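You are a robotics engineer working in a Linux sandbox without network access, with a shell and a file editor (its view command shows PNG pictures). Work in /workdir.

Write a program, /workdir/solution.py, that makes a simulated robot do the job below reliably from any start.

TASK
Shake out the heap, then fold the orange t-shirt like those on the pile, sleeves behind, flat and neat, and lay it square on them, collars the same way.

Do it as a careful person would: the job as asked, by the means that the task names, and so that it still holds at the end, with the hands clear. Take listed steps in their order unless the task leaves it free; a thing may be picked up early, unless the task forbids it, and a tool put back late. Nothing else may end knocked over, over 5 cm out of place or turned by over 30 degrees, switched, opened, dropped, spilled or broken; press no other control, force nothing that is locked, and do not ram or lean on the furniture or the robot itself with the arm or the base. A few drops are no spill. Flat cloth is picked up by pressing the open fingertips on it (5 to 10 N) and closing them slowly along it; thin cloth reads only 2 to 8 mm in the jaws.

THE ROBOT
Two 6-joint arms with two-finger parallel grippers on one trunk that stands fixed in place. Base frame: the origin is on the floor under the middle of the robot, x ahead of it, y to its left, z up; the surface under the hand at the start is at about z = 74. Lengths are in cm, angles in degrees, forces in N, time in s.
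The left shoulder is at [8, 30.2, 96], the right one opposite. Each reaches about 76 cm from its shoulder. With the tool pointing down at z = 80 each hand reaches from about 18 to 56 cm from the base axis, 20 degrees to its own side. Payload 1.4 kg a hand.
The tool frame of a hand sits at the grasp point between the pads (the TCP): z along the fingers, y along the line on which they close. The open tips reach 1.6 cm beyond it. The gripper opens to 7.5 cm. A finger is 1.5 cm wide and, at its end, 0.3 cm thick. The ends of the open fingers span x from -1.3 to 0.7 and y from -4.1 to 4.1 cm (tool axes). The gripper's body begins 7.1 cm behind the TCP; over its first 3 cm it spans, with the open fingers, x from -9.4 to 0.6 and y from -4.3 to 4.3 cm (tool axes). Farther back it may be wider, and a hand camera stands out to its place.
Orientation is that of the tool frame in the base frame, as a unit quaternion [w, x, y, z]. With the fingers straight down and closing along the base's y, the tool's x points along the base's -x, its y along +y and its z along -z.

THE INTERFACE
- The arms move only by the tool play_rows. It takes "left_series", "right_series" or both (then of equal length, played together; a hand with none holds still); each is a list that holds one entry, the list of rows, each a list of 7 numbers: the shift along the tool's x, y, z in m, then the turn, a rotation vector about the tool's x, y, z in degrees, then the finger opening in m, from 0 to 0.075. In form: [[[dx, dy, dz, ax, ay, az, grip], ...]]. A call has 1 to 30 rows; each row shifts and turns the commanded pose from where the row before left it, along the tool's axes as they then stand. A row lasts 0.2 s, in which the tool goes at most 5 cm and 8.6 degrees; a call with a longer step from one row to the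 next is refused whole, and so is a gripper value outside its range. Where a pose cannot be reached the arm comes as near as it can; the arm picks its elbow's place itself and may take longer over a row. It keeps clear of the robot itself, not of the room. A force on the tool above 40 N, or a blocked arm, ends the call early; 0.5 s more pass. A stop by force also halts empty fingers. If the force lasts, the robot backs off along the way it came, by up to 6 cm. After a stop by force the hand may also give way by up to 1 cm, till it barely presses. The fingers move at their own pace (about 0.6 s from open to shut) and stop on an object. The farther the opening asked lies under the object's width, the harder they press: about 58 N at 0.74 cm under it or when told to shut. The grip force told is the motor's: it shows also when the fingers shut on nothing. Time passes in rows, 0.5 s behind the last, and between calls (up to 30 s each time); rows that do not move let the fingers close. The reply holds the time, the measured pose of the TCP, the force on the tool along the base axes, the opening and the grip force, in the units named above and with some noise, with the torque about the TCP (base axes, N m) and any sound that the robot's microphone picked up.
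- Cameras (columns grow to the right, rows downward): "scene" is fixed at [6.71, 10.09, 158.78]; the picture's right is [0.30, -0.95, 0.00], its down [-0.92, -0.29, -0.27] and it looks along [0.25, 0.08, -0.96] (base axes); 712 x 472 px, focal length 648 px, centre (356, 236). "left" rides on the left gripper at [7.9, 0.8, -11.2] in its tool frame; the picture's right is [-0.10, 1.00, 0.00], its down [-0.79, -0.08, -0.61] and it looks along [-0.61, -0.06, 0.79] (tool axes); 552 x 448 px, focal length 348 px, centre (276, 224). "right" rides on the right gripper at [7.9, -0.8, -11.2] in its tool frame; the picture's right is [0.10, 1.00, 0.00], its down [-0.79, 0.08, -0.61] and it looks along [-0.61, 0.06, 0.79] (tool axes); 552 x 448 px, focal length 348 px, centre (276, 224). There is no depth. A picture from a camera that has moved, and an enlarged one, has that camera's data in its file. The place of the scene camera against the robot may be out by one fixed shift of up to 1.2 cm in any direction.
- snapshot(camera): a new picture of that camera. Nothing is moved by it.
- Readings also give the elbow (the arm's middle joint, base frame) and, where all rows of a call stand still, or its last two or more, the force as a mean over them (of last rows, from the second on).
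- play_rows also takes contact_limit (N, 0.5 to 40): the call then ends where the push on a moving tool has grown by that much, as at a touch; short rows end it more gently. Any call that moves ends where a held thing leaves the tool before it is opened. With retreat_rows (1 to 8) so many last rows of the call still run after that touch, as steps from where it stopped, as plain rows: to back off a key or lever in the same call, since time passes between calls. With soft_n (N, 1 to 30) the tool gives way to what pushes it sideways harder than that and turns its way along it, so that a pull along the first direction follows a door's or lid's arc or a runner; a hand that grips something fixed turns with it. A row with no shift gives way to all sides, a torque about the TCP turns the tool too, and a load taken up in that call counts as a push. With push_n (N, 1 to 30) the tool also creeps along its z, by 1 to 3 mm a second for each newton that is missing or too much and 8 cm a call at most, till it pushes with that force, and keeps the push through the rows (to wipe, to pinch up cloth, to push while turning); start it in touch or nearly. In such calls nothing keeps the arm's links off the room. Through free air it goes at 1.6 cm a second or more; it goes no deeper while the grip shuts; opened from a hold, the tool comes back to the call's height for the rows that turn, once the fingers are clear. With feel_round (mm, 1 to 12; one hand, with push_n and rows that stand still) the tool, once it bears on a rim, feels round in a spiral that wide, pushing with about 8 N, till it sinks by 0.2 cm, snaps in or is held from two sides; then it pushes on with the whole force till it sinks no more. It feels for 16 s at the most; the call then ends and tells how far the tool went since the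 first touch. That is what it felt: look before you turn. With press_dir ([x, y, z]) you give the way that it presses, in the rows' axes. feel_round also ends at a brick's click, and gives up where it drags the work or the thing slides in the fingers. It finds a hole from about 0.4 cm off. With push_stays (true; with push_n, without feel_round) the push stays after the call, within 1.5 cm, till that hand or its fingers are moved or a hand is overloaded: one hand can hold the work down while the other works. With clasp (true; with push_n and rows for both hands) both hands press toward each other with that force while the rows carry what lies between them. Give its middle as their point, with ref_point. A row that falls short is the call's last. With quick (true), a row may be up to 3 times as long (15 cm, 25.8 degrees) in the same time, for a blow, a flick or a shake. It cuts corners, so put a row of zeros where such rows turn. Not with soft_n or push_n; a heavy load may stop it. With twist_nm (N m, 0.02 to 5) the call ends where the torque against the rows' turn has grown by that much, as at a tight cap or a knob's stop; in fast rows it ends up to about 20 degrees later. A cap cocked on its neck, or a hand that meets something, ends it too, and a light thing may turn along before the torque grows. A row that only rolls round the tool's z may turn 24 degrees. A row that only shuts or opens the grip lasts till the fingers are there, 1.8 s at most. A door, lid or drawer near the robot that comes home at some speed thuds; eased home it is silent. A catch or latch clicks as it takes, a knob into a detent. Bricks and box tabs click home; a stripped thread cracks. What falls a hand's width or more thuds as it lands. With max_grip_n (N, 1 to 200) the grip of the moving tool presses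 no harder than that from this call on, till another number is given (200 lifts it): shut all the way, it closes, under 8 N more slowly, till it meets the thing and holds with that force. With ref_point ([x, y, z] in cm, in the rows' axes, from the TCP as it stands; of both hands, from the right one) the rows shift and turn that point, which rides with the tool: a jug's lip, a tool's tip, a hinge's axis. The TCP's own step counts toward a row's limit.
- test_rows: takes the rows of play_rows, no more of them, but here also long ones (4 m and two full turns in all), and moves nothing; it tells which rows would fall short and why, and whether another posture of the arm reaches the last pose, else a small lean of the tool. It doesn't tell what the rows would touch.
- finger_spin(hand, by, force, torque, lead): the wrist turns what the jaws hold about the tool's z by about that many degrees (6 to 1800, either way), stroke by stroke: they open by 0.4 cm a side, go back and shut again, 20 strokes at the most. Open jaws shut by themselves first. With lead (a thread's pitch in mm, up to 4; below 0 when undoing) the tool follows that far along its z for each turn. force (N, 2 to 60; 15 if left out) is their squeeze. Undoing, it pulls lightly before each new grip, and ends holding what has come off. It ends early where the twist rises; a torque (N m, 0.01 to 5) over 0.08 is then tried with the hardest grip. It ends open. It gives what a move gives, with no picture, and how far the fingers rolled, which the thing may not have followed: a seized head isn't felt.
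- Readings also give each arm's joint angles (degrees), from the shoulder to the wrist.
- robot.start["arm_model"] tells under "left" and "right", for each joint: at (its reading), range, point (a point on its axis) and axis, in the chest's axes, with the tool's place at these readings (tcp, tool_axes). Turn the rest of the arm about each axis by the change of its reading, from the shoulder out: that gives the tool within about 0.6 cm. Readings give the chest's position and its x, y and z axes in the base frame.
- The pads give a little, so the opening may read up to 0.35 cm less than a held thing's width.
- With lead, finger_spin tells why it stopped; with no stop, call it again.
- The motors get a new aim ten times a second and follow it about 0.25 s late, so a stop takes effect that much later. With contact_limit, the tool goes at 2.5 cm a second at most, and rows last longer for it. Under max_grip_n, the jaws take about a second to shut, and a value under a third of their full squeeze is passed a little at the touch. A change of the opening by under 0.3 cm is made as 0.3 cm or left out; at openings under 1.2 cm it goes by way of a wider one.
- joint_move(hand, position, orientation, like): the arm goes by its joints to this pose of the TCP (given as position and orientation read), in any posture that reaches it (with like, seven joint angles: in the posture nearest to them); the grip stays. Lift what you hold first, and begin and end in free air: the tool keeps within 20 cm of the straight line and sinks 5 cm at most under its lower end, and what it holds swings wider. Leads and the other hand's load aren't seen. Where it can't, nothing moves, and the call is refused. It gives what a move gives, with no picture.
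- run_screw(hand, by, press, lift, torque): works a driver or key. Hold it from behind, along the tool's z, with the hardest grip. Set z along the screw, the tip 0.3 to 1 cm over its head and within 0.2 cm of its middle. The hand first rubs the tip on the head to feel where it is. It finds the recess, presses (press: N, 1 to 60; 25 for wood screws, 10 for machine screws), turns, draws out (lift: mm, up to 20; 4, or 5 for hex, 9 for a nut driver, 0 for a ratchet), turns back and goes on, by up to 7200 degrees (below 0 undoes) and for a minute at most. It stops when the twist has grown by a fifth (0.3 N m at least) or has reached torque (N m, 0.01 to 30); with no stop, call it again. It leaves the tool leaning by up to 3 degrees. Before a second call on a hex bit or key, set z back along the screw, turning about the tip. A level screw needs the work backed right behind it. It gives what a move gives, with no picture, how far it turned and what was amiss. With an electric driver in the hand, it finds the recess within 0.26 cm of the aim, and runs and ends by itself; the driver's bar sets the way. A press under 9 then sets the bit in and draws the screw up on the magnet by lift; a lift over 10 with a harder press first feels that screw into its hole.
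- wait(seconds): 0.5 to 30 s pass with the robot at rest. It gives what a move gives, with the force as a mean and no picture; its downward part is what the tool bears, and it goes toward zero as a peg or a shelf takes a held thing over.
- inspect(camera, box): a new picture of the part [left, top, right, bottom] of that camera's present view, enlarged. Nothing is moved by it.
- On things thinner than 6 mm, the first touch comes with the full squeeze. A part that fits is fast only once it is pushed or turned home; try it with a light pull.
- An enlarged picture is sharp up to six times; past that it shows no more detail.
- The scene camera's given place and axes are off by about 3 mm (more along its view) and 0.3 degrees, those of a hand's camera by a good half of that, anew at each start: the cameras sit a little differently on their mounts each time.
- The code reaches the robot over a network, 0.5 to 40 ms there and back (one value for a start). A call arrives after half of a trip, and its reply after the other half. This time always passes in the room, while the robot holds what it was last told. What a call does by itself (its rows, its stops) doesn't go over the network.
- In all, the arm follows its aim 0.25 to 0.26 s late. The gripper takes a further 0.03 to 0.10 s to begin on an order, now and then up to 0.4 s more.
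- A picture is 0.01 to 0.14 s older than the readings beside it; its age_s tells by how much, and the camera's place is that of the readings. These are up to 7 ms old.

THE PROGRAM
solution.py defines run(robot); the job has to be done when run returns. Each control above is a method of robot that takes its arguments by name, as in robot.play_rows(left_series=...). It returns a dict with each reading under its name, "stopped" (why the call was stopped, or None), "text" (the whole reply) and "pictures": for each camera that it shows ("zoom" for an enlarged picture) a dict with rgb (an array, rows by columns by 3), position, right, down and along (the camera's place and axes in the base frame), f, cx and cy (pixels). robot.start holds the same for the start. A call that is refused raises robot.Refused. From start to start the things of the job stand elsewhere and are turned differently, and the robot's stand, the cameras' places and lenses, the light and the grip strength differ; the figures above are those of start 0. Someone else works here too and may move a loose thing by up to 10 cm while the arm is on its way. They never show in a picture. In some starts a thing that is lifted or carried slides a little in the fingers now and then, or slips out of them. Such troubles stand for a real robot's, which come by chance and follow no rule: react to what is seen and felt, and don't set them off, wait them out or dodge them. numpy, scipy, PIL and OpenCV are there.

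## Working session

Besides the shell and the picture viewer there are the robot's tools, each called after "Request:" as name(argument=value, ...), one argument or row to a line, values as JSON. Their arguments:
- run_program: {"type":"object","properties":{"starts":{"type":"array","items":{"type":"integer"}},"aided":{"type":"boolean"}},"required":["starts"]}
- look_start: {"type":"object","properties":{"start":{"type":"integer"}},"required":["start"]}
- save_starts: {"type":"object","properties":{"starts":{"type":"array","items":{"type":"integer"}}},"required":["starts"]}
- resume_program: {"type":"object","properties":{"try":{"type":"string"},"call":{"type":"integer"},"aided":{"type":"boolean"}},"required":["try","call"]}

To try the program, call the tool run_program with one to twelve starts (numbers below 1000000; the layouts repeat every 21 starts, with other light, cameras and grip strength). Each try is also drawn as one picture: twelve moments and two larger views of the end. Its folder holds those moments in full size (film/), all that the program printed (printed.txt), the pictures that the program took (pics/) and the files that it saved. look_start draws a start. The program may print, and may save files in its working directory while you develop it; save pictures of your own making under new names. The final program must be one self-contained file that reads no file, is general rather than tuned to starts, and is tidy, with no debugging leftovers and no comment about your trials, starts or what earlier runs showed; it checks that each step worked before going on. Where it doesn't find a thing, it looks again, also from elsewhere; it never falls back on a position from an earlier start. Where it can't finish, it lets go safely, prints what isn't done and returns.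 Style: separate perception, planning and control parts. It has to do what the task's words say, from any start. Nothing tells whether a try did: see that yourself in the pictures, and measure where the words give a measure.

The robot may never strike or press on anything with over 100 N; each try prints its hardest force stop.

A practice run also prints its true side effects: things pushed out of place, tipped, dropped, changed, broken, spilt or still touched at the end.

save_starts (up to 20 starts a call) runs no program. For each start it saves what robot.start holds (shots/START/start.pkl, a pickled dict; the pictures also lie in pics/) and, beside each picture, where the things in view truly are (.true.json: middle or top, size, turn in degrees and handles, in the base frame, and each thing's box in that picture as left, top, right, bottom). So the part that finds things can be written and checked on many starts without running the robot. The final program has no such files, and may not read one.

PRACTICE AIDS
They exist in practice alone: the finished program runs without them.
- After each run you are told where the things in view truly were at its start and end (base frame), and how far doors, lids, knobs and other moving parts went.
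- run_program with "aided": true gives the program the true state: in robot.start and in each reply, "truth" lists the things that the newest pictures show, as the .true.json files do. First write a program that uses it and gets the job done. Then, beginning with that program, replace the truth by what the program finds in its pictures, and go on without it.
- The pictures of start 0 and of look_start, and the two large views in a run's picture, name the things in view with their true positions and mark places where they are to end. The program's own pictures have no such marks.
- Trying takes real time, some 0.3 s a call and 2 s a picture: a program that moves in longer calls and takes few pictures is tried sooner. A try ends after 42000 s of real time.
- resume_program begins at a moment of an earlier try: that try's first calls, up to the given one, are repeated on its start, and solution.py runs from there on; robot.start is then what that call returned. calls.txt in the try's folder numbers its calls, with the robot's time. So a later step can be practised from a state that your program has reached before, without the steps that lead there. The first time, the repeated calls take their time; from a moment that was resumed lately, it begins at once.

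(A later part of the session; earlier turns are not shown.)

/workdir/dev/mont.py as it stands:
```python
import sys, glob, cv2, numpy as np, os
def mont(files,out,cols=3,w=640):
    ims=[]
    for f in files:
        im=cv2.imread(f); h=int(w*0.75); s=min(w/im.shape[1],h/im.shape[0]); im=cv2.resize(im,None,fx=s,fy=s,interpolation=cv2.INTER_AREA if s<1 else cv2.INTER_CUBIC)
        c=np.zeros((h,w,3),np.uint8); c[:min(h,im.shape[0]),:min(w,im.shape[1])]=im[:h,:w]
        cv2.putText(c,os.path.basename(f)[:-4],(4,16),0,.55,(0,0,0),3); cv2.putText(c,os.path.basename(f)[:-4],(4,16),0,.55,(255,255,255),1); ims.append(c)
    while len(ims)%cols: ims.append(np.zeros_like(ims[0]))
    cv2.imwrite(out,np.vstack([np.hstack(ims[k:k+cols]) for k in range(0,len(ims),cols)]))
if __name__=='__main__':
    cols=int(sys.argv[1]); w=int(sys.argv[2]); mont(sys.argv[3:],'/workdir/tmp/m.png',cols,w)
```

Request:
run_program(
  starts=[1,2,3,5,6,7,8,9,10,13,14,16],
  aided=true,
)

```text
start 1: the program crashed; ended at 28 s after 17 calls; force stops 0; side effects: promo tee is still touched; picture: runs/007_start1/film.png
truly, at the start (base frame, cm): orange t-shirt middle [32.4, 16.4, 78.6], its own corners (two of the hem, then the upper outer ends) [[42.2, 12.1, 74.2], [39.0, 14.0, 74.1], [42.0, 20.3, 77.0], [41.9, 18.9, 74.4]], the middle of its top edge [26.6, 18.5, 81.9], 12% lying open; folded orange t-shirt middle [45.9, -33.7, 77.9], turned -79.0 degrees; folded orange t-shirt middle [45.2, -33.2, 76.0], turned -82.0 degrees
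truly, at the end (base frame, cm): orange t-shirt middle [42.1, -1.4, 119.0], its own corners (two of the hem, then the upper outer ends) [[42.2, -4.1, 156.2], [48.1, -9.2, 118.2], [44.7, -3.1, 85.4], [44.6, 3.9, 110.8]], the middle of its top edge [39.7, 2.5, 96.2], 6% lying open
 -5.2, 115.3], [42.6, 1.3, 82.8], [45.8, 6.8, 108.3]] neck [31.4, 6.9, 94.7] open 0.07 top 157.4 corners [[46.3, -6.1, 116.9], [48.8, -4.1, 121.6], [44.0, 13.1, 106.2], [31.0, 5.9, 97.6]]
    T own [[42.0, 0.1, 153.5], [47.1, -5.3, 115.3], [42.6, 1.3, 82.8], [45.8, 6.8, 108.3]] neck [31.6, 7.1, 94.7] open 0.07 top 157.4 corners [[46.2, -6.2, 116.9], [48.8, -4.2, 121.6], [44.0, 13.1, 106.2], [31.1, 6.1, 97.6]]
[pre] real 61.9 clock 26.9 stop None
    l [ 35.8   4.4 144.8] err [ 0.9  -0.85 -1.47] 2.9deg F [0.5, 0.3, -1.7] gap 7.5 gf 0.2
    r [4.290e+01 1.000e-01 1.538e+02] err [ 0.88  0.11 -1.2 ] 3.4deg F [-3.0, -4.2, -6.1] gap 0.24 gf 52.1
    T own [[42.0, 0.1, 153.6], [47.7, -3.1, 115.1], [42.7, 1.2, 82.7], [41.9, 8.0, 108.0]] neck [33.4, 2.3, 93.7] open 0.06
    T own [[42.0, 0.1, 153.6], [47.7, -3.1, 115.1], [42.7, 1.2, 82.7], [41.9, 8.0, 108.0]] neck [33.4, 2.3, 93.7] open 0.06 top 157.5 corners [[34.5, -4.6, 94.5], [49.0, -2.6, 120.2], [48.7, 9.6, 112.3], [35.2, 8.3, 105.4]]
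[grasp] real 16.0 clock 28.4 stop None
    l [ 39.5  -0.6 156. ] err [-3.29 -0.15  0.4 ] 5.7deg F [-4.6, 2.5, -2.3] gap 7.5 gf 0.2
    r [ 43.1  -3.9 156.4] err [ 1.06 -3.87  1.44] 8.4deg F [6.1, -4.7, 3.4] gap 0.24 gf 52.1
    ! left hand out of reach, approached as far as the arm can: row 5 (row 5: the arm is stretched; short by 0.8 cm and 0.0 degrees)
    T own [[42.2, -4.1, 156.2], [48.1, -9.2, 118.2], [44.7, -3.1, 85.4], [44.6, 3.9, 110.8]] neck [39.7, 2.5, 96.2] open 0.06
    T own [[42.2, -4.1, 156.2], [48.1, -9.2, 118.2], [44.7, -3.1, 85.4], [44.6, 3.9, 110.8]] neck [39.7, 2.5, 96.2] open 0.06 top 160.1 corners [[49.3, -8.8, 123.3], [51.3, 4.0, 115.2], [39.5, 6.2, 108.8], [38.0, -6.8, 157.5]]
Traceback (most recent call last):
  File "solution.py", line 37, in run
    b.play({L:b.jline(L,pl,natural(L,pl,-10)),Rr:b.jline(Rr,pr,natural(Rr,pr,-12))},'spread')
              ~~~~~~~^^^^^^^^^^^^^^^^^^^^^^^^
  File "/workdir/dev/mot.py", line 99, in jline
    def jline(s,a,p,R,**kw): return _jl(s,a,p,fit(a,p,R),**kw)
                                    ~~~^^^^^^^^^^^^^^^^^^^^^^^
  File "/workdir/dev/mot.py", line 50, in jline
    ps=[fk(a,q0+(q1-q0)*k/n) for k in range(n+1)]
                 ~~^~~
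TypeError: unsupported operand type(s) for -: 'float' and 'NoneType'

start 2: the program ran to its end; ended at 29 s after 21 calls; force stops 0; side effects: promo tee is still touched; picture: runs/007_start2/film.png
truly, at the start (base frame, cm): orange t-shirt middle [32.4, 16.4, 78.6], its own corners (two of the hem, then the upper outer ends) [[42.2, 12.1, 74.2], [39.0, 14.0, 74.1], [42.0, 20.3, 77.0], [41.9, 18.9, 74.4]], the middle of its top edge [26.6, 18.5, 81.9], 12% lying open; folded orange t-shirt middle [50.0, -36.1, 77.9], turned -95.0 degrees; folded orange t-shirt middle [49.5, -35.5, 76.0], turned -98.0 degrees; shirt board middle [49.9, -35.9, 74.5], turned -96.0 degrees
truly, at the end (base frame, cm): orange t-shirt middle [51.4, 31.9, 106.7], its own corners (two of the hem, then the upper outer ends) [[45.3, 23.2, 114.5], [48.9, 29.2, 128.6], [43.4, 33.9, 92.3], [58.8, 36.3, 88.7]], the middle of its top edge [52.4, 36.8, 92.3], 10% lying open
 118.3], [56.9, -1.2, 102.0], [44.6, 10.2, 98.2], [33.8, 6.9, 97.0]]
    T own [[42.1, -1.7, 141.0], [38.4, -2.2, 133.4], [36.8, -1.2, 96.3], [49.6, -1.3, 101.0]] neck [46.6, 7.7, 98.8] open 0.09 top 157.3 corners [[37.1, -10.0, 118.3], [56.9, -1.2, 102.0], [44.6, 10.2, 98.2], [33.8, 6.9, 97.0]]
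[pre] real 34.6 clock 24.3 stop None
    l [ 33.8   5.8 138. ] err [ 0.43 -0.4  -1.59] 3.7deg F [0.0, 0.9, -2.0] gap 7.5 gf 0.1
    r [ 42.8   0.  153.9] err [ 0.75  0.05 -1.07] 3.2deg F [-3.1, -3.1, -4.0] gap 0.0 gf 44.1
    T own [[42.1, -1.7, 141.1], [38.4, -2.0, 133.4], [37.3, 1.5, 96.1], [49.7, -0.3, 101.0]] neck [48.7, 8.4, 99.1] open 0.1
    T own [[42.1, -1.7, 141.1], [38.4, -2.0, 133.4], [37.3, 1.5, 96.1], [49.7, -0.3, 101.0]] neck [48.7, 8.4, 99.1] open 0.1 top 157.3 corners [[36.9, -9.3, 118.2], [56.9, -1.4, 102.1], [46.4, 11.6, 98.0], [35.6, 9.9, 98.2]]
[grasp] real 43.6 clock 26.9 stop None
    l [ 42.9  -2.2 143.2] err [-0.22  0.46  0.84] 1.3deg F [0.4, -1.2, 4.6] gap 0.34 gf 57.1
    r [ 42.8  -0.5 154.5] err [ 0.77 -0.52 -0.54] 2.8deg F [-0.5, -3.5, -5.0] gap 0.0 gf 44.2
    T own [[43.7, -3.9, 140.9], [40.4, -1.9, 133.7], [39.2, -4.3, 97.3], [50.6, 2.4, 100.5]] neck [44.6, 5.7, 99.0] open 0.09
    T own [[43.7, -3.9, 140.9], [40.4, -1.9, 133.7], [39.2, -4.4, 97.3], [50.6, 2.3, 100.5]] neck [44.6, 5.7, 99.0] open 0.09 top 157.4 corners [[50.2, -9.7, 100.3], [53.3, 10.9, 101.8], [37.7, 4.2, 97.8], [35.1, -8.5, 113.8]]
[spread] real 35.5 clock 29.3 stop None
    l [ 51.   31.4 137.8] err [ 0.99 -0.6  -2.19] 4.9deg F [3.6, -0.3, 3.9] gap 0.34 gf 57.7
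    r [ 50.5  -9.8 140. ] err [ 0.54  0.16 -0.01] 0.7deg F [3.9, 1.6, 5.1] gap 0.0 gf 43.7
    T own [[45.5, 22.8, 114.6], [48.8, 29.1, 128.6], [43.6, 33.4, 92.2], [58.9, 35.6, 88.7]] neck [52.6, 36.2, 92.2] open 0.1
    T own [[45.5, 22.8, 114.6], [48.8, 29.1, 128.6], [43.6, 33.4, 92.2], [58.9, 35.6, 88.7]] neck [52.6, 36.2, 92.2] open 0.1 top 144.4 corners [[49.2, 18.8, 99.7], [56.3, 19.9, 107.2], [58.1, 44.2, 91.6], [46.0, 40.5, 93.7]]
    T own [[45.4, 23.1, 114.5], [48.9, 29.2, 128.6], [43.5, 33.7, 92.3], [58.9, 36.0, 88.7]] neck [52.4, 36.6, 92.2] open 0.1 top 144.4 corners [[49.3, 19.1, 99.6], [56.3, 20.2, 107.1], [57.9, 44.6, 91.7], [45.8, 40.7, 93.8]]
    T own [[45.3, 23.2, 114.5], [48.9, 29.2, 128.6], [43.4, 33.9, 92.3], [58.8, 36.3, 88.7]] neck [52.4, 36.8, 92.3] open 0.1 top 144.4 corners [[49.4, 19.3, 99.5], [56.4, 20.3, 107.1], [57.8, 44.9, 91.7], [45.7, 40.9, 93.8]]
wall 1798804459.7763963

start 3: the program ran to its end; ended at 29 s after 21 calls; force stops 0; side effects: promo tee is still touched; picture: runs/007_start3/film.png
truly, at the start (base frame, cm): orange t-shirt middle [31.4, 23.5, 78.1], its own corners (two of the hem, then the upper outer ends) [[21.9, 22.2, 74.9], [32.2, 25.7, 74.1], [22.7, 12.8, 74.8], [23.8, 29.9, 74.1]], the middle of its top edge [42.0, 20.1, 74.4], 12% lying open; folded orange t-shirt middle [49.6, -30.2, 77.9], turned -73.0 degrees; folded orange t-shirt middle [48.8, -29.8, 76.0], turned -76.0 degrees; shirt board middle [49.4, -30.0, 74.5], turned -75.0 degrees
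truly, at the end (base frame, cm): orange t-shirt middle [49.8, 15.4, 132.0], its own corners (two of the hem, then the upper outer ends) [[50.1, -6.0, 138.6], [57.3, 24.2, 123.3], [53.8, 31.2, 105.7], [46.4, -3.5, 127.9]], the middle of its top edge [48.6, 11.4, 111.5], 13% lying open
6, 122.5], [35.9, -2.2, 97.7]]
    T own [[43.0, 0.1, 155.4], [47.4, 1.4, 122.3], [39.4, -1.5, 97.8], [42.0, -1.7, 144.6]] neck [43.8, -0.1, 124.9] open 0.07 top 160.2 corners [[49.0, -2.6, 146.0], [48.9, 12.4, 122.3], [38.1, 11.6, 122.5], [36.1, -2.1, 97.6]]
[pre] real 40.5 clock 23.8 stop None
    l [ 37.6   7.6 124.5] err [-0.02 -0.26 -1.89] 3.8deg F [0.6, 0.7, -2.4] gap 7.5 gf 0.0
    r [ 42.9   0.2 153.9] err [ 0.86  0.22 -1.14] 3.4deg F [-2.4, -3.3, -5.5] gap 0.42 gf 54.8
    T own [[43.0, 0.1, 155.4], [47.3, 0.7, 122.4], [40.8, -3.1, 97.9], [42.0, -1.9, 144.6]] neck [43.7, -0.7, 125.0] open 0.07
    T own [[43.0, 0.1, 155.4], [47.3, 0.7, 122.4], [40.9, -3.1, 97.9], [42.0, -1.9, 144.6]] neck [43.7, -0.8, 125.0] open 0.07 top 160.2 corners [[37.7, -3.8, 97.7], [49.1, -2.7, 146.1], [48.3, 11.8, 122.0], [33.2, 6.2, 138.3]]
[grasp] real 31.5 clock 26.2 stop None
    l [ 47.9   0.4 122.7] err [-0.52  0.52 -0.31] 1.1deg F [-4.8, 3.9, 0.5] gap 3.34 gf 54.4
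    r [ 42.9   0.2 153.8] err [ 0.89  0.24 -1.16] 3.4deg F [-2.9, -2.4, -4.7] gap 0.42 gf 55.0
    T own [[43.1, 0.1, 155.6], [53.6, -4.0, 124.9], [46.1, -3.3, 98.4], [43.1, -3.1, 145.3]] neck [46.4, -3.9, 126.4] open 0.07
    T own [[43.1, 0.1, 155.6], [53.6, -4.0, 124.9], [46.0, -3.3, 98.4], [43.1, -3.0, 145.3]] neck [46.4, -3.9, 126.4] open 0.07 top 160.1 corners [[34.9, 0.7, 151.8], [55.8, -4.1, 114.3], [52.6, 7.1, 122.6], [34.6, 2.9, 155.0]]
[spread] real 30.2 clock 28.6 stop None
    l [ 51.1  29.1 137.3] err [ 1.13 -2.92 -2.72] 7.9deg F [2.0, -8.0, -1.0] gap 3.34 gf 54.5
    r [ 49.4  -6.6 138.4] err [-0.62  3.43 -1.58] 8.0deg F [3.4, 7.3, 2.8] gap 0.42 gf 55.2
    T own [[50.1, -6.0, 138.6], [56.4, 25.4, 122.7], [53.7, 29.7, 105.3], [46.6, -3.8, 127.9]] neck [49.8, 11.3, 111.5] open 0.13
    T own [[50.1, -6.0, 138.6], [56.4, 25.0, 122.9], [53.8, 30.3, 105.4], [46.4, -3.5, 127.9]] neck [49.4, 11.3, 111.5] open 0.13 top 146.6 corners [[51.6, -8.7, 127.5], [62.3, 30.0, 110.6], [44.7, 31.5, 145.2], [45.5, -5.6, 138.6]]
    T own [[50.1, -6.0, 138.6], [56.8, 24.6, 123.0], [53.9, 30.9, 105.6], [46.3, -3.4, 127.9]] neck [48.9, 11.4, 111.5] open 0.13 top 146.6 corners [[51.5, -8.6, 127.4], [61.4, 31.6, 110.4], [44.6, 31.4, 145.2], [45.5, -5.6, 138.6]]
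    T own [[50.1, -6.0, 138.6], [57.1, 24.3, 123.2], [53.9, 31.1, 105.7], [46.3, -3.4, 127.9]] neck [48.7, 11.4, 111.5] open 0.13 top 146.7 corners [[51.7, -8.6, 127.4], [61.2, 31.9, 110.4], [44.6, 31.4, 145.3], [45.5, -5.6, 138.6]]
wall 1798804575.4403071

start 5: the program crashed; ended at 15 s after 9 calls; force stops 0; side effects: promo tee is still touched; picture: runs/007_start5/film.png
truly, at the start (base frame, cm): orange t-shirt middle [27.6, 20.5, 78.1], its own corners (two of the hem, then the upper outer ends) [[37.1, 21.8, 74.9], [26.8, 18.3, 74.1], [36.3, 31.2, 74.8], [35.2, 14.1, 74.1]], the middle of its top edge [17.0, 23.9, 74.4], 12% lying open; folded orange t-shirt middle [46.4, -31.7, 77.9], turned -77.0 degrees; folded orange t-shirt middle [45.7, -31.3, 76.0], turned -79.0 degrees; shirt board middle [46.2, -31.5, 74.5], turned -78.0 degrees
truly, at the end (base frame, cm): orange t-shirt middle [49.3, 7.5, 147.0], its own corners (two of the hem, then the upper outer ends) [[57.3, 7.4, 145.0], [50.3, 4.6, 147.3], [53.6, 4.3, 129.1], [58.2, 4.6, 137.1]], the middle of its top edge [52.0, 8.7, 137.5], 8% lying open
.1, 1.2, 1.8] gap 7.5 gf 0.0
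    T own [[55.9, 5.0, 139.6], [47.6, 2.4, 141.9], [53.0, 0.2, 124.2], [56.6, 0.7, 132.0]] neck [43.0, 4.0, 123.3] open 0.08
    T own [[55.8, 5.0, 139.6], [47.6, 2.4, 142.0], [53.0, 0.2, 124.3], [56.6, 0.8, 132.2]] neck [42.9, 4.0, 123.4] open 0.08 top 155.7 corners [[46.4, -8.0, 131.9], [59.5, 2.6, 124.8], [51.2, 12.6, 150.0], [38.4, 11.0, 152.9]]
[pre] real 109.1 clock 13.5 stop None
    l [ 43.3   9.3 149.7] err [ 1.29 -0.73 -2.29] 4.8deg F [-1.5, 0.5, -2.3] gap 0.9 gf 56.4
    r [4.690e+01 1.000e-01 1.337e+02] err [-0.22  0.19 -0.98] 3.3deg F [-3.2, -3.8, -3.0] gap 7.5 gf 0.0
    T own [[55.2, 5.4, 140.0], [47.2, 2.4, 142.7], [51.5, 0.5, 124.6], [55.7, 1.8, 132.3]] neck [44.2, 3.5, 127.8] open 0.08
    T own [[55.2, 5.4, 140.0], [47.1, 2.4, 142.7], [51.4, 0.6, 124.6], [55.7, 1.8, 132.3]] neck [44.2, 3.5, 127.9] open 0.08 top 156.1 corners [[41.8, -4.8, 137.4], [56.5, 0.7, 125.4], [53.5, 10.9, 146.9], [38.1, 11.1, 153.3]]
[grasp] real 40.7 clock 15.1 stop None
    l [ 42.8  10.1 151.6] err [ 0.85  0.07 -0.4 ] 1.3deg F [1.5, 1.2, -1.2] gap 0.9 gf 55.7
    r [ 55.2   4.1 143.4] err [-1.05 -1.85  1.12] 3.3deg F [-2.4, -2.3, -1.9] gap 7.5 gf 0.1
    ! right hand out of reach, approached as far as the arm can: row 5 (row 5: the arm is stretched; short by 0.6 cm and 0.0 degrees)
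    T own [[57.3, 7.3, 145.0], [50.4, 4.6, 147.4], [53.6, 4.3, 129.1], [58.3, 4.6, 137.1]] neck [52.0, 8.7, 137.5] open 0.08
    T own [[57.3, 7.3, 145.0], [50.4, 4.6, 147.4], [53.6, 4.3, 129.1], [58.3, 4.6, 137.1]] neck [52.0, 8.7, 137.5] open 0.08 top 158.7 corners [[46.6, -1.2, 145.7], [60.1, 5.2, 129.3], [52.6, 14.6, 129.2], [37.4, 11.9, 154.8]]
Traceback (most recent call last):
  File "solution.py", line 26, in run
    b.play({L:b.jline(L,p,natural(L,p,40)),Rr:b.jline(Rr,pr,natural(Rr,pr,20))},'swap')
                                              ~~~~~~~^^^^^^^^^^^^^^^^^^^^^^^^^
  File "/workdir/dev/mot.py", line 99, in jline
    def jline(s,a,p,R,**kw): return _jl(s,a,p,fit(a,p,R),**kw)
                                    ~~~^^^^^^^^^^^^^^^^^^^^^^^
  File "/workdir/dev/mot.py", line 50, in jline
    ps=[fk(a,q0+(q1-q0)*k/n) for k in range(n+1)]
                 ~~^~~
TypeError: unsupported operand type(s) for -: 'float' and 'NoneType'

start 6: the program ran to its end; ended at 29 s after 21 calls; force stops 0; side effects: promo tee is still touched; picture: runs/007_start6/film.png
truly, at the start (base frame, cm): orange t-shirt middle [31.4, 18.5, 78.1], its own corners (two of the hem, then the upper outer ends) [[21.9, 17.2, 74.9], [32.3, 20.7, 74.1], [22.7, 7.8, 74.8], [23.9, 24.9, 74.1]], the middle of its top edge [42.0, 15.0, 74.4], 12% lying open
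truly, at the end (base frame, cm): orange t-shirt middle [53.8, 23.0, 122.9], its own corners (two of the hem, then the upper outer ends) [[51.2, -8.4, 139.3], [56.6, 4.4, 103.7], [54.0, 37.5, 100.7], [52.2, 26.8, 106.3]], the middle of its top edge [48.3, 28.8, 114.6], 12% lying open
8, 86.0], [30.5, 3.1, 89.5]]
    T own [[42.8, 1.2, 154.4], [38.0, -3.5, 118.2], [45.4, 9.6, 84.1], [38.4, -2.6, 105.9]] neck [40.0, 0.8, 91.6] open 0.06 top 157.6 corners [[37.4, -3.5, 107.6], [50.5, -0.9, 114.8], [44.8, 12.7, 86.0], [30.6, 3.1, 89.5]]
[pre] real 28.9 clock 24.2 stop None
    l [ 29.5   4.8 122. ] err [-0.4   0.01 -0.27] 2.3deg F [1.8, -1.0, 3.9] gap 7.5 gf 0.0
    r [4.27e+01 1.00e-01 1.54e+02] err [ 0.68  0.14 -1.  ] 2.8deg F [-2.0, -2.5, -4.7] gap 0.35 gf 55.3
    T own [[42.8, 1.2, 154.4], [39.0, -4.0, 118.2], [47.4, 9.2, 84.2], [39.5, -2.9, 105.8]] neck [41.3, 0.2, 91.6] open 0.06
    T own [[42.8, 1.2, 154.4], [39.0, -4.0, 118.2], [47.5, 9.2, 84.2], [39.5, -2.9, 105.8]] neck [41.4, 0.2, 91.6] open 0.06 top 157.6 corners [[39.0, -4.0, 118.2], [51.3, -0.3, 114.9], [46.4, 12.3, 86.0], [32.1, 2.6, 89.2]]
[grasp] real 30.3 clock 26.5 stop None
    l [ 39.5  -4.5 118.3] err [-0.44  0.48 -0.55] 1.5deg F [-3.3, 4.2, -0.2] gap 0.27 gf 55.3
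    r [4.27e+01 1.00e-01 1.54e+02] err [ 0.66  0.14 -0.98] 2.8deg F [-1.4, -2.5, -4.4] gap 0.35 gf 55.1
    T own [[42.7, 1.2, 154.4], [44.7, -7.6, 118.5], [41.7, 7.6, 83.8], [45.9, -7.0, 106.7]] neck [45.3, -4.0, 92.3] open 0.06
    T own [[42.7, 1.2, 154.4], [44.7, -7.6, 118.5], [41.7, 7.5, 83.8], [46.0, -7.0, 106.7]] neck [45.4, -4.0, 92.3] open 0.06 top 157.6 corners [[44.6, -10.4, 106.8], [49.8, 6.7, 113.4], [38.5, 8.2, 85.5], [37.9, -7.6, 88.6]]
[spread] real 37.1 clock 29.3 stop None
    l [ 50.6  31.3 139. ] err [ 0.57 -0.69 -1.05] 2.5deg F [-2.4, -0.1, -5.2] gap 0.27 gf 55.6
    r [ 50.8  -9.2 139.2] err [ 0.76  0.81 -0.75] 1.1deg F [4.9, 3.2, 4.6] gap 0.34 gf 54.9
    T own [[51.2, -8.4, 139.3], [57.6, 4.3, 104.2], [53.8, 36.6, 100.5], [53.3, 26.4, 106.2]] neck [48.1, 28.3, 114.7] open 0.13
    T own [[51.2, -8.4, 139.3], [57.5, 4.2, 104.1], [53.8, 36.8, 100.5], [53.1, 26.5, 106.2]] neck [48.1, 28.4, 114.7] open 0.13 top 143.4 corners [[52.5, -9.8, 141.4], [60.8, 41.7, 111.6], [53.8, 40.8, 102.8], [48.7, -9.2, 140.3]]
    T own [[51.2, -8.4, 139.3], [57.2, 4.2, 104.0], [53.9, 37.1, 100.6], [52.7, 26.7, 106.2]] neck [48.2, 28.6, 114.6] open 0.12 top 143.4 corners [[52.5, -9.8, 141.4], [60.9, 41.4, 111.5], [53.7, 41.2, 102.9], [48.7, -9.2, 140.3]]
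    T own [[51.2, -8.4, 139.3], [56.8, 4.3, 103.8], [54.0, 37.4, 100.6], [52.4, 26.7, 106.3]] neck [48.3, 28.7, 114.6] open 0.12 top 143.4 corners [[52.5, -9.8, 141.4], [60.3, 41.8, 111.1], [53.7, 41.4, 103.0], [48.7, -9.3, 140.3]]
wall 1798804518.269916

start 7: the program crashed; ended at 9 s after 5 calls; force stops 0; side effects: promo tee is still touched; picture: runs/007_start7/film.png
truly, at the start (base frame, cm): orange t-shirt middle [27.6, 20.5, 78.1], its own corners (two of the hem, then the upper outer ends) [[37.1, 21.8, 74.9], [26.8, 18.3, 74.1], [36.3, 31.2, 74.8], [35.2, 14.1, 74.1]], the middle of its top edge [17.0, 23.9, 74.4], 12% lying open; folded orange t-shirt middle [40.9, -32.3, 77.9], turned -88.0 degrees; folded orange t-shirt middle [40.3, -31.7, 76.0], turned -91.0 degrees; shirt board middle [40.8, -32.0, 74.5], turned -89.0 degrees
truly, at the end (base frame, cm): orange t-shirt middle [46.2, 5.2, 143.6], its own corners (two of the hem, then the upper outer ends) [[54.3, 6.9, 142.6], [46.1, 2.5, 144.6], [53.2, 0.5, 126.3], [55.4, 3.1, 134.2]], the middle of its top edge [39.9, 5.0, 125.4], 9% lying open; folded orange t-shirt middle [40.9, -32.3, 77.9], turned -88.0 degrees; folded orange t-shirt middle [40.3, -31.7, 76.0], turned -91.0 degrees; shirt board middle [40.8, -32.0, 74.5], turned -89.0 degrees
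wall 1798804038.3859286
[above] real 2.3 clock 2.6 stop None
    l [27.5 20.5 95.6] err [-0.06 -0.01  0.56] 0.6deg F [0.7, 0.8, 2.6] gap 7.5 gf 0.0
    r [ 34.7 -35.  109.8] err [-0.32  0.05 -0.23] 2.3deg F [0.5, 0.7, 2.9] gap 7.5 gf 0.1
    T own [[37.1, 21.8, 74.9], [26.8, 18.3, 74.1], [36.3, 31.2, 74.8], [35.2, 14.1, 74.1]] neck [17.0, 23.9, 74.4] open 0.12
[down+close] real 35.9 clock 5.0 stop None
    l [27.8 20.4 81.4] err [ 0.16 -0.06  0.57] 0.3deg F [-0.5, 0.6, 3.0] gap 1.52 gf 6.1
    r [ 35.  -35.  109.9] err [-0.05  0.   -0.1 ] 0.8deg F [2.2, 1.0, 1.7] gap 7.5 gf 0.0
    T own [[37.2, 21.8, 74.9], [26.8, 18.3, 74.1], [36.3, 31.2, 74.8], [35.3, 14.0, 74.1]] neck [17.0, 23.9, 74.4] open 0.11
[lift] real 128.0 clock 9.5 stop None
    l [ 42.4   9.4 150.1] err [ 0.35 -0.55 -1.87] 4.6deg F [-2.5, 1.6, -6.3] gap 0.9 gf 53.7
    r [ 34.3 -26.1 105.3] err [ 0.32 -0.09  0.33] 1.6deg F [0.3, 0.0, 2.4] gap 7.5 gf 0.1
    T own [[54.3, 6.9, 142.6], [46.1, 2.5, 144.6], [53.2, 0.5, 126.3], [55.4, 3.1, 134.2]] neck [39.9, 5.0, 125.4] open 0.09
    T own [[54.3, 6.9, 142.6], [46.1, 2.5, 144.6], [53.2, 0.5, 126.3], [55.4, 3.1, 134.2]] neck [39.9, 5.0, 125.4] open 0.09 top 157.4 corners [[45.7, -8.4, 133.6], [57.7, 2.4, 127.7], [49.4, 13.1, 150.2], [36.3, 11.4, 154.4]]
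Traceback (most recent call last):
  File "solution.py", line 19, in run
    R=fit(Rr,g,natural(Rr,g,15)); z=R[:,2]
  File "/workdir/dev/mot.py", line 97, in fit
    raise RuntimeError(f'unreachable {a} {p}')
RuntimeError: unreachable right [ 54.3   6.9 144.1]

start 8: the program crashed; ended at 9 s after 5 calls; force stops 0; side effects: promo tee is still touched; picture: runs/007_start8/film.png
truly, at the start (base frame, cm): orange t-shirt middle [27.6, 20.5, 78.1], its own corners (two of the hem, then the upper outer ends) [[37.1, 21.8, 74.9], [26.8, 18.3, 74.1], [36.3, 31.2, 74.8], [35.2, 14.1, 74.1]], the middle of its top edge [17.0, 23.9, 74.4], 12% lying open; folded orange t-shirt middle [42.7, -32.8, 77.9], turned -85.0 degrees; folded orange t-shirt middle [42.1, -32.3, 76.0], turned -88.0 degrees; shirt board middle [42.6, -32.6, 74.5], turned -86.0 degrees
truly, at the end (base frame, cm): orange t-shirt middle [49.3, 4.7, 140.7], its own corners (two of the hem, then the upper outer ends) [[57.1, 7.2, 139.0], [49.3, 1.9, 142.8], [57.7, 4.2, 122.8], [57.7, 4.0, 131.6]], the middle of its top edge [49.0, 1.7, 122.9], 8% lying open; folded orange t-shirt middle [42.7, -32.8, 77.9], turned -85.0 degrees; folded orange t-shirt middle [42.1, -32.3, 76.0], turned -88.0 degrees; shirt board middle [42.6, -32.6, 74.5], turned -86.0 degrees
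wall 1798804041.031447
[above] real 2.0 clock 2.0 stop None
    l [27.4 20.5 94.9] err [-0.21  0.04 -0.13] 1.9deg F [3.5, -1.1, 1.1] gap 7.5 gf 0.1
    r [ 34.7 -35.  110.4] err [-0.29  0.03  0.41] 0.6deg F [0.6, 1.4, 3.4] gap 7.5 gf 0.1
    T own [[37.1, 21.8, 74.9], [26.8, 18.3, 74.1], [36.3, 31.2, 74.8], [35.2, 14.1, 74.1]] neck [17.0, 23.9, 74.4] open 0.12
[down+close] real 35.0 clock 4.3 stop None
    l [27.6 20.3 81.4] err [-0.02 -0.17  0.58] 0.6deg F [-0.8, 0.6, 2.5] gap 1.64 gf 4.5
    r [ 34.7 -35.  110.2] err [-0.3   0.04  0.23] 0.6deg F [0.4, -0.3, 1.0] gap 7.5 gf 0.0
    T own [[37.1, 21.8, 74.9], [26.8, 18.3, 74.1], [36.2, 31.2, 74.8], [35.3, 14.0, 74.1]] neck [17.0, 23.9, 74.4] open 0.11
[lift] real 129.5 clock 8.8 stop None
    l [ 44.1   9.  148.2] err [ 2.14 -0.98 -3.78] 7.2deg F [-0.2, 0.5, -4.6] gap 0.94 gf 53.7
    r [ 34.3 -26.2 105.4] err [ 0.27 -0.15  0.41] 1.6deg F [1.7, 1.0, 2.1] gap 7.5 gf 0.1
    T own [[57.1, 7.2, 139.0], [49.3, 1.9, 142.7], [57.7, 4.2, 122.7], [57.7, 4.0, 131.5]] neck [49.0, 1.7, 122.9] open 0.08
    T own [[57.1, 7.2, 139.0], [49.3, 1.9, 142.7], [57.7, 4.2, 122.7], [57.7, 4.0, 131.5]] neck [49.0, 1.7, 122.9] open 0.08 top 154.5 corners [[49.5, -9.1, 131.2], [60.7, 8.0, 123.9], [46.4, 13.2, 150.8], [39.3, 10.7, 151.3]]
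Traceback (most recent call last):
  File "solution.py", line 19, in run
    R=fit(Rr,g,natural(Rr,g,15)); z=R[:,2]
  File "/workdir/dev/mot.py", line 97, in fit
    raise RuntimeError(f'unreachable {a} {p}')
RuntimeError: unreachable right [ 57.1   7.2 140.5]

start 9: the program ran to its end; ended at 28 s after 21 calls; force stops 0; side effects: promo tee is still touched; picture: runs/007_start9/film.png
truly, at the start (base frame, cm): orange t-shirt middle [31.6, 17.6, 78.6], its own corners (two of the hem, then the upper outer ends) [[21.8, 21.9, 74.2], [25.0, 20.0, 74.1], [22.0, 13.7, 77.0], [22.1, 15.1, 74.4]], the middle of its top edge [37.4, 15.5, 81.9], 12% lying open; folded orange t-shirt middle [49.4, -35.4, 77.9], turned -109.0 degrees; folded orange t-shirt middle [49.0, -34.6, 76.0], turned -111.0 degrees; shirt board middle [49.4, -35.1, 74.5], turned -110.0 degrees
truly, at the end (base frame, cm): orange t-shirt middle [49.1, -1.3, 116.5], its own corners (two of the hem, then the upper outer ends) [[57.2, 0.0, 119.6], [46.0, 1.9, 153.0], [52.2, -1.3, 105.6], [51.8, -13.0, 86.1]], the middle of its top edge [49.9, 4.8, 91.0], 8% lying open
.53  0.22 -0.98] 3.3deg F [-2.1, 3.0, -3.8] gap 7.5 gf 0.0
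    r [ 43.    0.5 153.8] err [ 0.98  0.46 -1.17] 3.5deg F [-2.6, -3.1, -4.7] gap 0.23 gf 51.7
    T own [[48.1, -10.8, 118.6], [44.6, 2.4, 154.1], [47.2, -3.5, 106.9], [35.9, 0.1, 84.7]] neck [45.0, -1.4, 92.6] open 0.09
    T own [[48.1, -10.8, 118.6], [44.6, 2.4, 154.1], [47.3, -3.5, 106.9], [36.0, 0.0, 84.7]] neck [45.0, -1.4, 92.6] open 0.08 top 156.8 corners [[48.7, -11.1, 117.3], [54.3, 4.4, 104.5], [46.5, 11.0, 92.0], [34.8, -9.7, 111.5]]
[grasp] real 47.8 clock 27.0 stop None
    l [ 48.8 -11.6 120.3] err [-0.27  0.18  1.1 ] 1.8deg F [-8.0, 6.5, 0.6] gap 1.84 gf 48.3
    r [ 43.    0.5 153.8] err [ 0.98  0.46 -1.16] 3.4deg F [-2.8, -3.6, -5.4] gap 0.23 gf 51.4
    T own [[55.8, -1.5, 121.1], [44.6, 2.4, 154.1], [52.0, -1.6, 106.9], [49.3, -14.7, 86.9]] neck [49.6, 3.8, 92.2] open 0.08
    T own [[55.8, -1.5, 121.1], [44.6, 2.4, 154.1], [52.0, -1.6, 106.9], [49.3, -14.7, 86.9]] neck [49.6, 3.8, 92.2] open 0.08 top 156.8 corners [[46.0, -15.0, 114.2], [53.8, -15.7, 100.7], [52.0, 9.2, 104.8], [42.6, 6.9, 90.6]]
[spread] real 15.7 clock 27.9 stop None
    l [ 50.   -9.8 119.7] err [  0.05 -41.81 -20.27] 52.5deg F [-4.5, 3.2, 0.4] gap 1.84 gf 47.3
    r [ 44.4  -0.2 152.8] err [-5.55  9.77 12.81] 32.3deg F [3.5, 4.5, 4.8] gap 0.23 gf 51.7
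    ! left hand out of reach, approached as far as the arm can: row 1 (row 1: the arm would meet the other arm; short by 1.2 cm and 1.0 degrees)
    ! right hand out of reach, approached as far as the arm can: row 1 (row 1: the arm would meet the other arm; short by 0.9 cm and 2.0 degrees)
    ! the left forearm leant on something, up to 5 N
    T own [[57.2, 0.0, 119.6], [46.0, 1.9, 153.0], [52.1, -1.3, 105.6], [51.8, -13.0, 86.1]] neck [49.7, 4.7, 91.1] open 0.08
    T own [[57.2, 0.0, 119.6], [46.0, 1.9, 153.0], [52.1, -1.3, 105.6], [51.8, -13.0, 86.1]] neck [49.7, 4.7, 91.1] open 0.08 top 155.8 corners [[56.2, -13.1, 100.0], [53.3, 8.7, 105.3], [43.4, 8.8, 90.0], [47.2, -13.2, 113.5]]
    T own [[57.2, 0.0, 119.6], [46.0, 1.9, 153.0], [52.2, -1.3, 105.6], [51.8, -13.0, 86.1]] neck [49.8, 4.8, 91.0] open 0.08 top 155.8 corners [[56.2, -13.1, 100.0], [53.4, 8.7, 105.3], [43.5, 8.9, 90.0], [47.2, -13.2, 113.5]]
    T own [[57.2, 0.0, 119.6], [46.0, 1.9, 153.0], [52.2, -1.3, 105.6], [51.8, -13.0, 86.1]] neck [49.9, 4.8, 91.0] open 0.08 top 155.8 corners [[56.3, -13.0, 99.9], [53.5, 8.7, 105.3], [43.6, 8.9, 90.0], [47.2, -13.2, 113.5]]
wall 1798804475.2209942

start 10: the program crashed; ended at 15 s after 9 calls; force stops 0; side effects: promo tee is still touched; picture: runs/007_start10/film.png
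truly, at the start (base frame, cm): orange t-shirt middle [37.6, 20.5, 78.1], its own corners (two of the hem, then the upper outer ends) [[47.1, 21.8, 74.9], [36.8, 18.3, 74.1], [46.3, 31.2, 74.8], [45.2, 14.1, 74.1]], the middle of its top edge [27.0, 23.9, 74.4], 12% lying open; folded orange t-shirt middle [58.8, -26.4, 77.9], turned -70.0 degrees; folded orange t-shirt middle [58.1, -26.1, 76.0], turned -72.0 degrees; shirt board middle [58.6, -26.3, 74.5], turned -71.0 degrees
truly, at the end (base frame, cm): orange t-shirt middle [50.1, 8.1, 146.8], its own corners (two of the hem, then the upper outer ends) [[59.4, 8.9, 143.6], [53.6, 4.1, 145.6], [50.7, 11.3, 143.4], [59.7, 7.1, 138.7]], the middle of its top edge [46.3, 10.8, 137.0], 9% lying open
deg F [0.8, -0.1, 1.3] gap 7.5 gf 0.0
    T own [[57.2, 8.0, 138.1], [50.7, 3.6, 140.6], [50.3, -1.3, 121.3], [56.9, 6.1, 131.9]] neck [43.0, 1.6, 121.5] open 0.08
    T own [[57.1, 8.0, 138.1], [50.6, 3.7, 140.6], [50.2, -1.2, 121.3], [56.8, 6.2, 131.9]] neck [42.9, 1.6, 121.5] open 0.08 top 155.0 corners [[52.9, -6.9, 132.9], [58.3, 9.2, 145.8], [39.8, 11.7, 151.4], [40.1, 2.8, 129.8]]
[pre] real 113.2 clock 13.6 stop None
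    l [ 43.5   9.3 149.9] err [ 1.51 -0.67 -2.13] 4.2deg F [4.0, -1.1, 5.0] gap 0.86 gf 50.6
    r [ 49.6   3.6 130.6] err [ 0.12  0.3  -1.02] 3.5deg F [-4.1, -3.6, -1.6] gap 7.5 gf 0.1
    T own [[56.8, 8.0, 139.0], [49.9, 3.8, 141.4], [44.2, 7.1, 132.4], [56.0, 6.1, 132.5]] neck [39.5, 7.1, 126.2] open 0.08
    T own [[56.7, 8.0, 139.0], [49.9, 3.8, 141.4], [44.2, 7.1, 132.5], [55.9, 6.0, 132.5]] neck [39.5, 7.1, 126.3] open 0.08 top 155.6 corners [[46.5, -4.4, 134.3], [58.4, 7.4, 139.8], [50.8, 13.9, 148.7], [36.5, 5.3, 132.4]]
[grasp] real 40.1 clock 15.2 stop None
    l [ 43.    9.7 151.1] err [ 0.95 -0.34 -0.88] 1.5deg F [3.2, 0.0, 2.8] gap 0.86 gf 51.1
    r [ 55.9   7.6 141.7] err [-1.76 -1.    0.23] 2.4deg F [-2.8, -1.2, -0.6] gap 7.5 gf 0.1
    ! right hand out of reach, approached as far as the arm can: row 5 (row 5: the arm is stretched; short by 1.2 cm and 0.0 degrees)
    T own [[59.4, 8.9, 143.7], [53.6, 4.1, 145.7], [50.6, 11.3, 143.5], [59.7, 6.9, 138.8]] neck [46.2, 10.8, 137.1] open 0.09
    T own [[59.4, 8.9, 143.7], [53.6, 4.1, 145.7], [50.7, 11.3, 143.4], [59.7, 7.0, 138.7]] neck [46.3, 10.8, 137.0] open 0.09 top 157.3 corners [[55.3, -1.0, 147.8], [61.7, 8.7, 141.8], [49.1, 16.7, 131.9], [40.2, 7.5, 152.3]]
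Traceback (most recent call last):
  File "solution.py", line 26, in run
    b.play({L:b.jline(L,p,natural(L,p,40)),Rr:b.jline(Rr,pr,natural(Rr,pr,20))},'swap')
                                              ~~~~~~~^^^^^^^^^^^^^^^^^^^^^^^^^
  File "/workdir/dev/mot.py", line 99, in jline
    def jline(s,a,p,R,**kw): return _jl(s,a,p,fit(a,p,R),**kw)
                                    ~~~^^^^^^^^^^^^^^^^^^^^^^^
  File "/workdir/dev/mot.py", line 50, in jline
    ps=[fk(a,q0+(q1-q0)*k/n) for k in range(n+1)]
                 ~~^~~
TypeError: unsupported operand type(s) for -: 'float' and 'NoneType'

start 13: the program ran to its end; ended at 29 s after 21 calls; force stops 0; side effects: promo tee is still touched; picture: runs/007_start13/film.png
truly, at the start (base frame, cm): orange t-shirt middle [31.6, 22.6, 78.6], its own corners (two of the hem, then the upper outer ends) [[21.8, 26.9, 74.2], [25.0, 25.0, 74.1], [22.0, 18.7, 77.0], [22.1, 20.0, 74.4]], the middle of its top edge [37.4, 20.5, 81.9], 12% lying open; folded orange t-shirt middle [43.3, -32.0, 77.9], turned -79.0 degrees; folded orange t-shirt middle [42.6, -31.5, 76.0], turned -82.0 degrees; shirt board middle [43.1, -31.8, 74.5], turned -81.0 degrees
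truly, at the end (base frame, cm): orange t-shirt middle [52.3, 13.5, 106.8], its own corners (two of the hem, then the upper outer ends) [[49.4, 31.4, 140.6], [53.8, -7.9, 137.6], [52.9, 0.9, 88.3], [46.6, 38.1, 86.8]], the middle of its top edge [56.0, 14.1, 75.9], 13% lying open
39.4, -7.9, 112.4], [54.5, 3.2, 105.2], [39.6, 12.6, 99.6], [30.4, 3.8, 89.9]]
    T own [[37.9, -6.0, 112.9], [45.9, 2.2, 153.4], [40.0, 4.7, 102.5], [50.6, 2.0, 80.5]] neck [31.5, -4.6, 90.7] open 0.1 top 155.5 corners [[36.1, -8.2, 87.3], [54.5, 3.4, 105.2], [39.3, 12.5, 99.6], [30.4, 1.8, 92.3]]
[pre] real 44.2 clock 23.9 stop None
    l [ 29.9   2.8 116.8] err [-0.14  0.14 -0.24] 1.7deg F [2.4, -1.3, 3.0] gap 7.49 gf 0.0
    r [ 42.8   0.3 153.8] err [ 0.78  0.3  -1.25] 3.5deg F [-2.3, -2.9, -5.2] gap 0.19 gf 56.9
    T own [[37.0, -2.7, 112.5], [45.9, 2.2, 153.4], [42.2, 6.3, 102.5], [52.0, 0.7, 80.6]] neck [32.2, 0.0, 90.2] open 0.09
    T own [[37.0, -2.7, 112.5], [45.9, 2.2, 153.4], [42.2, 6.2, 102.5], [52.0, 0.7, 80.6]] neck [32.2, 0.0, 90.2] open 0.09 top 155.6 corners [[35.5, -4.6, 86.8], [55.8, 0.5, 105.6], [44.9, 13.4, 99.7], [33.2, 6.4, 91.9]]
[grasp] real 24.6 clock 26.1 stop None
    l [ 37.4  -3.4 112.2] err [-0.51  0.36 -0.89] 1.4deg F [-3.2, 1.5, -0.6] gap 0.17 gf 56.8
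    r [ 42.8   0.3 153.8] err [ 0.77  0.31 -1.24] 3.5deg F [-2.8, -3.2, -5.1] gap 0.19 gf 56.8
    T own [[36.9, -4.1, 112.5], [45.8, 2.2, 153.4], [41.8, 6.0, 102.5], [52.1, 1.2, 80.5]] neck [31.8, 1.5, 88.8] open 0.1
    T own [[36.9, -4.1, 112.5], [45.8, 2.2, 153.4], [41.7, 6.0, 102.5], [52.0, 1.1, 80.5]] neck [31.8, 1.5, 88.8] open 0.1 top 155.6 corners [[37.9, -6.6, 113.7], [55.2, -0.1, 106.0], [45.9, 12.1, 99.5], [33.5, 9.3, 89.7]]
[spread] real 33.4 clock 28.8 stop None
    l [ 49.8  31.3 139.8] err [-0.15 -0.7  -0.17] 1.4deg F [-2.4, -1.1, -5.2] gap 0.17 gf 57.2
    r [ 50.7  -9.2 139.3] err [ 0.71  0.81 -0.71] 1.6deg F [4.5, 3.7, 4.1] gap 0.19 gf 56.8
    T own [[49.4, 31.4, 140.6], [53.8, -7.9, 137.6], [53.0, 1.5, 88.4], [47.3, 37.6, 86.6]] neck [56.0, 14.4, 76.0] open 0.13
    T own [[49.4, 31.4, 140.6], [53.8, -7.9, 137.6], [53.0, 1.5, 88.4], [47.3, 37.6, 86.6]] neck [56.0, 14.4, 76.0] open 0.13 top 143.3 corners [[50.5, -9.2, 140.2], [56.7, -5.8, 84.5], [51.1, 41.6, 87.6], [47.1, 39.0, 87.3]]
    T own [[49.4, 31.4, 140.6], [53.8, -7.9, 137.6], [53.0, 1.2, 88.3], [46.9, 37.9, 86.7]] neck [56.0, 14.3, 76.0] open 0.13 top 143.2 corners [[50.5, -9.2, 140.2], [57.0, -5.9, 84.5], [51.2, 41.5, 87.5], [46.2, 38.3, 87.3]]
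    T own [[49.4, 31.4, 140.6], [53.8, -7.9, 137.6], [52.9, 0.9, 88.3], [46.6, 38.1, 86.8]] neck [56.0, 14.1, 75.9] open 0.13 top 143.2 corners [[50.5, -9.2, 140.2], [57.2, -6.1, 84.5], [51.3, 41.3, 87.5], [45.1, 37.5, 87.5]]
wall 1798804474.0921466

start 14: the program crashed; ended at 9 s after 5 calls; force stops 0; side effects: promo tee is still touched; picture: runs/007_start14/film.png
truly, at the start (base frame, cm): orange t-shirt middle [27.6, 20.5, 78.1], its own corners (two of the hem, then the upper outer ends) [[37.1, 21.8, 74.9], [26.8, 18.3, 74.1], [36.3, 31.2, 74.8], [35.2, 14.1, 74.1]], the middle of its top edge [17.0, 23.9, 74.4], 12% lying open; folded orange t-shirt middle [42.6, -34.0, 77.9], turned -81.0 degrees; folded orange t-shirt middle [41.9, -33.6, 76.0], turned -83.0 degrees; shirt board middle [42.4, -33.8, 74.5], turned -82.0 degrees
truly, at the end (base frame, cm): orange t-shirt middle [47.6, 6.4, 143.1], its own corners (two of the hem, then the upper outer ends) [[54.6, 9.8, 141.3], [48.3, 3.4, 144.7], [55.3, 6.0, 124.6], [55.4, 6.3, 133.2]], the middle of its top edge [43.4, 4.0, 125.2], 8% lying open; folded orange t-shirt middle [42.6, -34.0, 77.9], turned -81.0 degrees; folded orange t-shirt middle [41.9, -33.6, 76.0], turned -83.0 degrees; shirt board middle [42.4, -33.8, 74.5], turned -82.0 degrees
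wall 1798804040.0332272
[above] real 2.0 clock 2.0 stop None
    l [26.9 20.9 95. ] err [-0.67  0.38  0.05] 1.2deg F [-2.9, 1.8, -1.4] gap 7.5 gf 0.1
    r [ 35.  -34.7 110.4] err [-0.03  0.3   0.44] 0.9deg F [0.3, 0.9, 3.7] gap 7.5 gf 0.1
    T own [[37.1, 21.8, 74.9], [26.8, 18.3, 74.1], [36.3, 31.2, 74.8], [35.2, 14.1, 74.1]] neck [17.0, 23.9, 74.4] open 0.12
[down+close] real 41.1 clock 4.5 stop None
    l [27.7 20.6 81.3] err [0.1  0.05 0.49] 0.5deg F [-1.8, 1.5, 3.2] gap 1.05 gf 23.8
    r [ 35.  -34.7 110.2] err [0.   0.28 0.22] 0.7deg F [1.2, 1.3, 3.4] gap 7.5 gf 0.1
    T own [[37.1, 21.8, 74.9], [26.8, 18.3, 74.1], [36.3, 31.2, 74.8], [35.3, 14.0, 74.1]] neck [17.0, 23.9, 74.4] open 0.11
[lift] real 130.8 clock 9.1 stop None
    l [ 43.1   9.9 150. ] err [ 1.08 -0.13 -2.02] 4.6deg F [1.7, -0.2, 1.0] gap 0.9 gf 57.7
    r [ 34.3 -26.1 105.4] err [ 0.3  -0.08  0.43] 1.5deg F [-0.1, 2.1, 1.5] gap 7.5 gf 0.1
    T own [[54.6, 9.8, 141.3], [48.3, 3.4, 144.6], [55.4, 6.0, 124.6], [55.5, 6.3, 133.2]] neck [43.5, 4.0, 125.1] open 0.08
    T own [[54.6, 9.8, 141.3], [48.3, 3.4, 144.7], [55.3, 6.0, 124.6], [55.4, 6.3, 133.2]] neck [43.4, 4.0, 125.2] open 0.08 top 156.9 corners [[48.4, -8.0, 134.4], [56.8, 10.6, 125.4], [38.5, 13.2, 154.7], [39.8, 4.8, 143.9]]
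Traceback (most recent call last):
  File "solution.py", line 19, in run
    R=fit(Rr,g,natural(Rr,g,15)); z=R[:,2]
  File "/workdir/dev/mot.py", line 97, in fit
    raise RuntimeError(f'unreachable {a} {p}')
RuntimeError: unreachable right [ 54.6   9.8 142.8]

start 16: the program crashed; ended at 9 s after 5 calls; force stops 0; side effects: promo tee is still touched; picture: runs/007_start16/film.png
truly, at the start (base frame, cm): orange t-shirt middle [32.6, 15.5, 78.1], its own corners (two of the hem, then the upper outer ends) [[42.1, 16.8, 74.9], [31.8, 13.3, 74.1], [41.3, 26.2, 74.8], [40.2, 9.1, 74.1]], the middle of its top edge [22.0, 18.9, 74.4], 12% lying open; folded orange t-shirt middle [50.0, -31.1, 77.9], turned -70.0 degrees; folded orange t-shirt middle [49.2, -30.8, 76.0], turned -73.0 degrees; shirt board middle [49.7, -30.9, 74.5], turned -71.0 degrees
truly, at the end (base frame, cm): orange t-shirt middle [48.6, 5.3, 139.1], its own corners (two of the hem, then the upper outer ends) [[56.8, 8.6, 139.6], [50.4, 3.0, 141.0], [53.1, -0.4, 116.5], [56.2, 5.9, 131.0]], the middle of its top edge [42.1, 3.2, 120.9], 8% lying open; folded orange t-shirt middle [50.0, -31.1, 77.9], turned -70.0 degrees; folded orange t-shirt middle [49.2, -30.8, 76.0], turned -73.0 degrees; shirt board middle [49.7, -30.9, 74.5], turned -71.0 degrees
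wall 1798804036.7718365
[above] real 1.9 clock 2.0 stop None
    l [32.2 15.9 94.8] err [-0.35  0.37 -0.15] 0.5deg F [-3.4, 1.5, -1.8] gap 7.5 gf 0.2
    r [ 35.  -35.  110.4] err [-0.04  0.05  0.37] 1.0deg F [1.3, 1.4, 2.9] gap 7.5 gf 0.1
    T own [[42.1, 16.8, 74.9], [31.8, 13.3, 74.1], [41.3, 26.2, 74.8], [40.2, 9.1, 74.1]] neck [22.0, 18.9, 74.4] open 0.12
[down+close] real 50.6 clock 4.8 stop None
    l [32.8 15.4 81.4] err [ 0.2  -0.08  0.56] 0.7deg F [0.2, -1.7, 1.9] gap 0.83 gf 47.9
    r [ 35.  -35.  110.3] err [-0.02  0.04  0.32] 1.0deg F [0.8, 0.4, 2.6] gap 7.5 gf 0.1
    T own [[42.1, 16.8, 74.9], [31.8, 13.3, 74.1], [41.2, 26.3, 74.8], [40.2, 9.0, 74.1]] neck [21.9, 18.9, 74.4] open 0.11
[lift] real 118.6 clock 9.3 stop None
    l [ 44.1   9.1 148.7] err [ 2.06 -0.87 -3.32] 6.7deg F [0.2, 0.4, -3.3] gap 0.82 gf 47.0
    r [ 34.4 -26.2 105.5] err [ 0.35 -0.18  0.5 ] 1.6deg F [0.1, 2.3, 1.4] gap 7.5 gf 0.0
    T own [[56.8, 8.6, 139.6], [50.5, 3.0, 141.0], [53.0, -0.3, 116.4], [56.1, 6.0, 130.9]] neck [42.1, 3.2, 120.8] open 0.08
    T own [[56.8, 8.6, 139.6], [50.4, 3.0, 141.0], [53.1, -0.4, 116.4], [56.2, 6.0, 131.0]] neck [42.1, 3.2, 120.9] open 0.08 top 154.6 corners [[48.7, -7.3, 131.5], [58.3, 7.6, 138.1], [50.8, 14.1, 145.4], [40.1, 11.1, 151.3]]
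Traceback (most recent call last):
  File "solution.py", line 19, in run
    R=fit(Rr,g,natural(Rr,g,15)); z=R[:,2]
  File "/workdir/dev/mot.py", line 97, in fit
    raise RuntimeError(f'unreachable {a} {p}')
RuntimeError: unreachable right [ 56.8   8.6 141.1]
```

```bash
cd /workdir; ls runs/007_start13/pics | grep png | tr '\n' ' '; python3 dev/mont.py 4 480 $(ls runs/007_start13/pics/*.png | grep -v 000_)
```

```text
000_left.png 000_right.png 000_scene.png 001_zoom.png 006_right.png 009_right.png 011_right.png 015_left.png 016_scene.png 018_left.png 021_left.png 023_scene.png 024_left.png 025_right.png 
```

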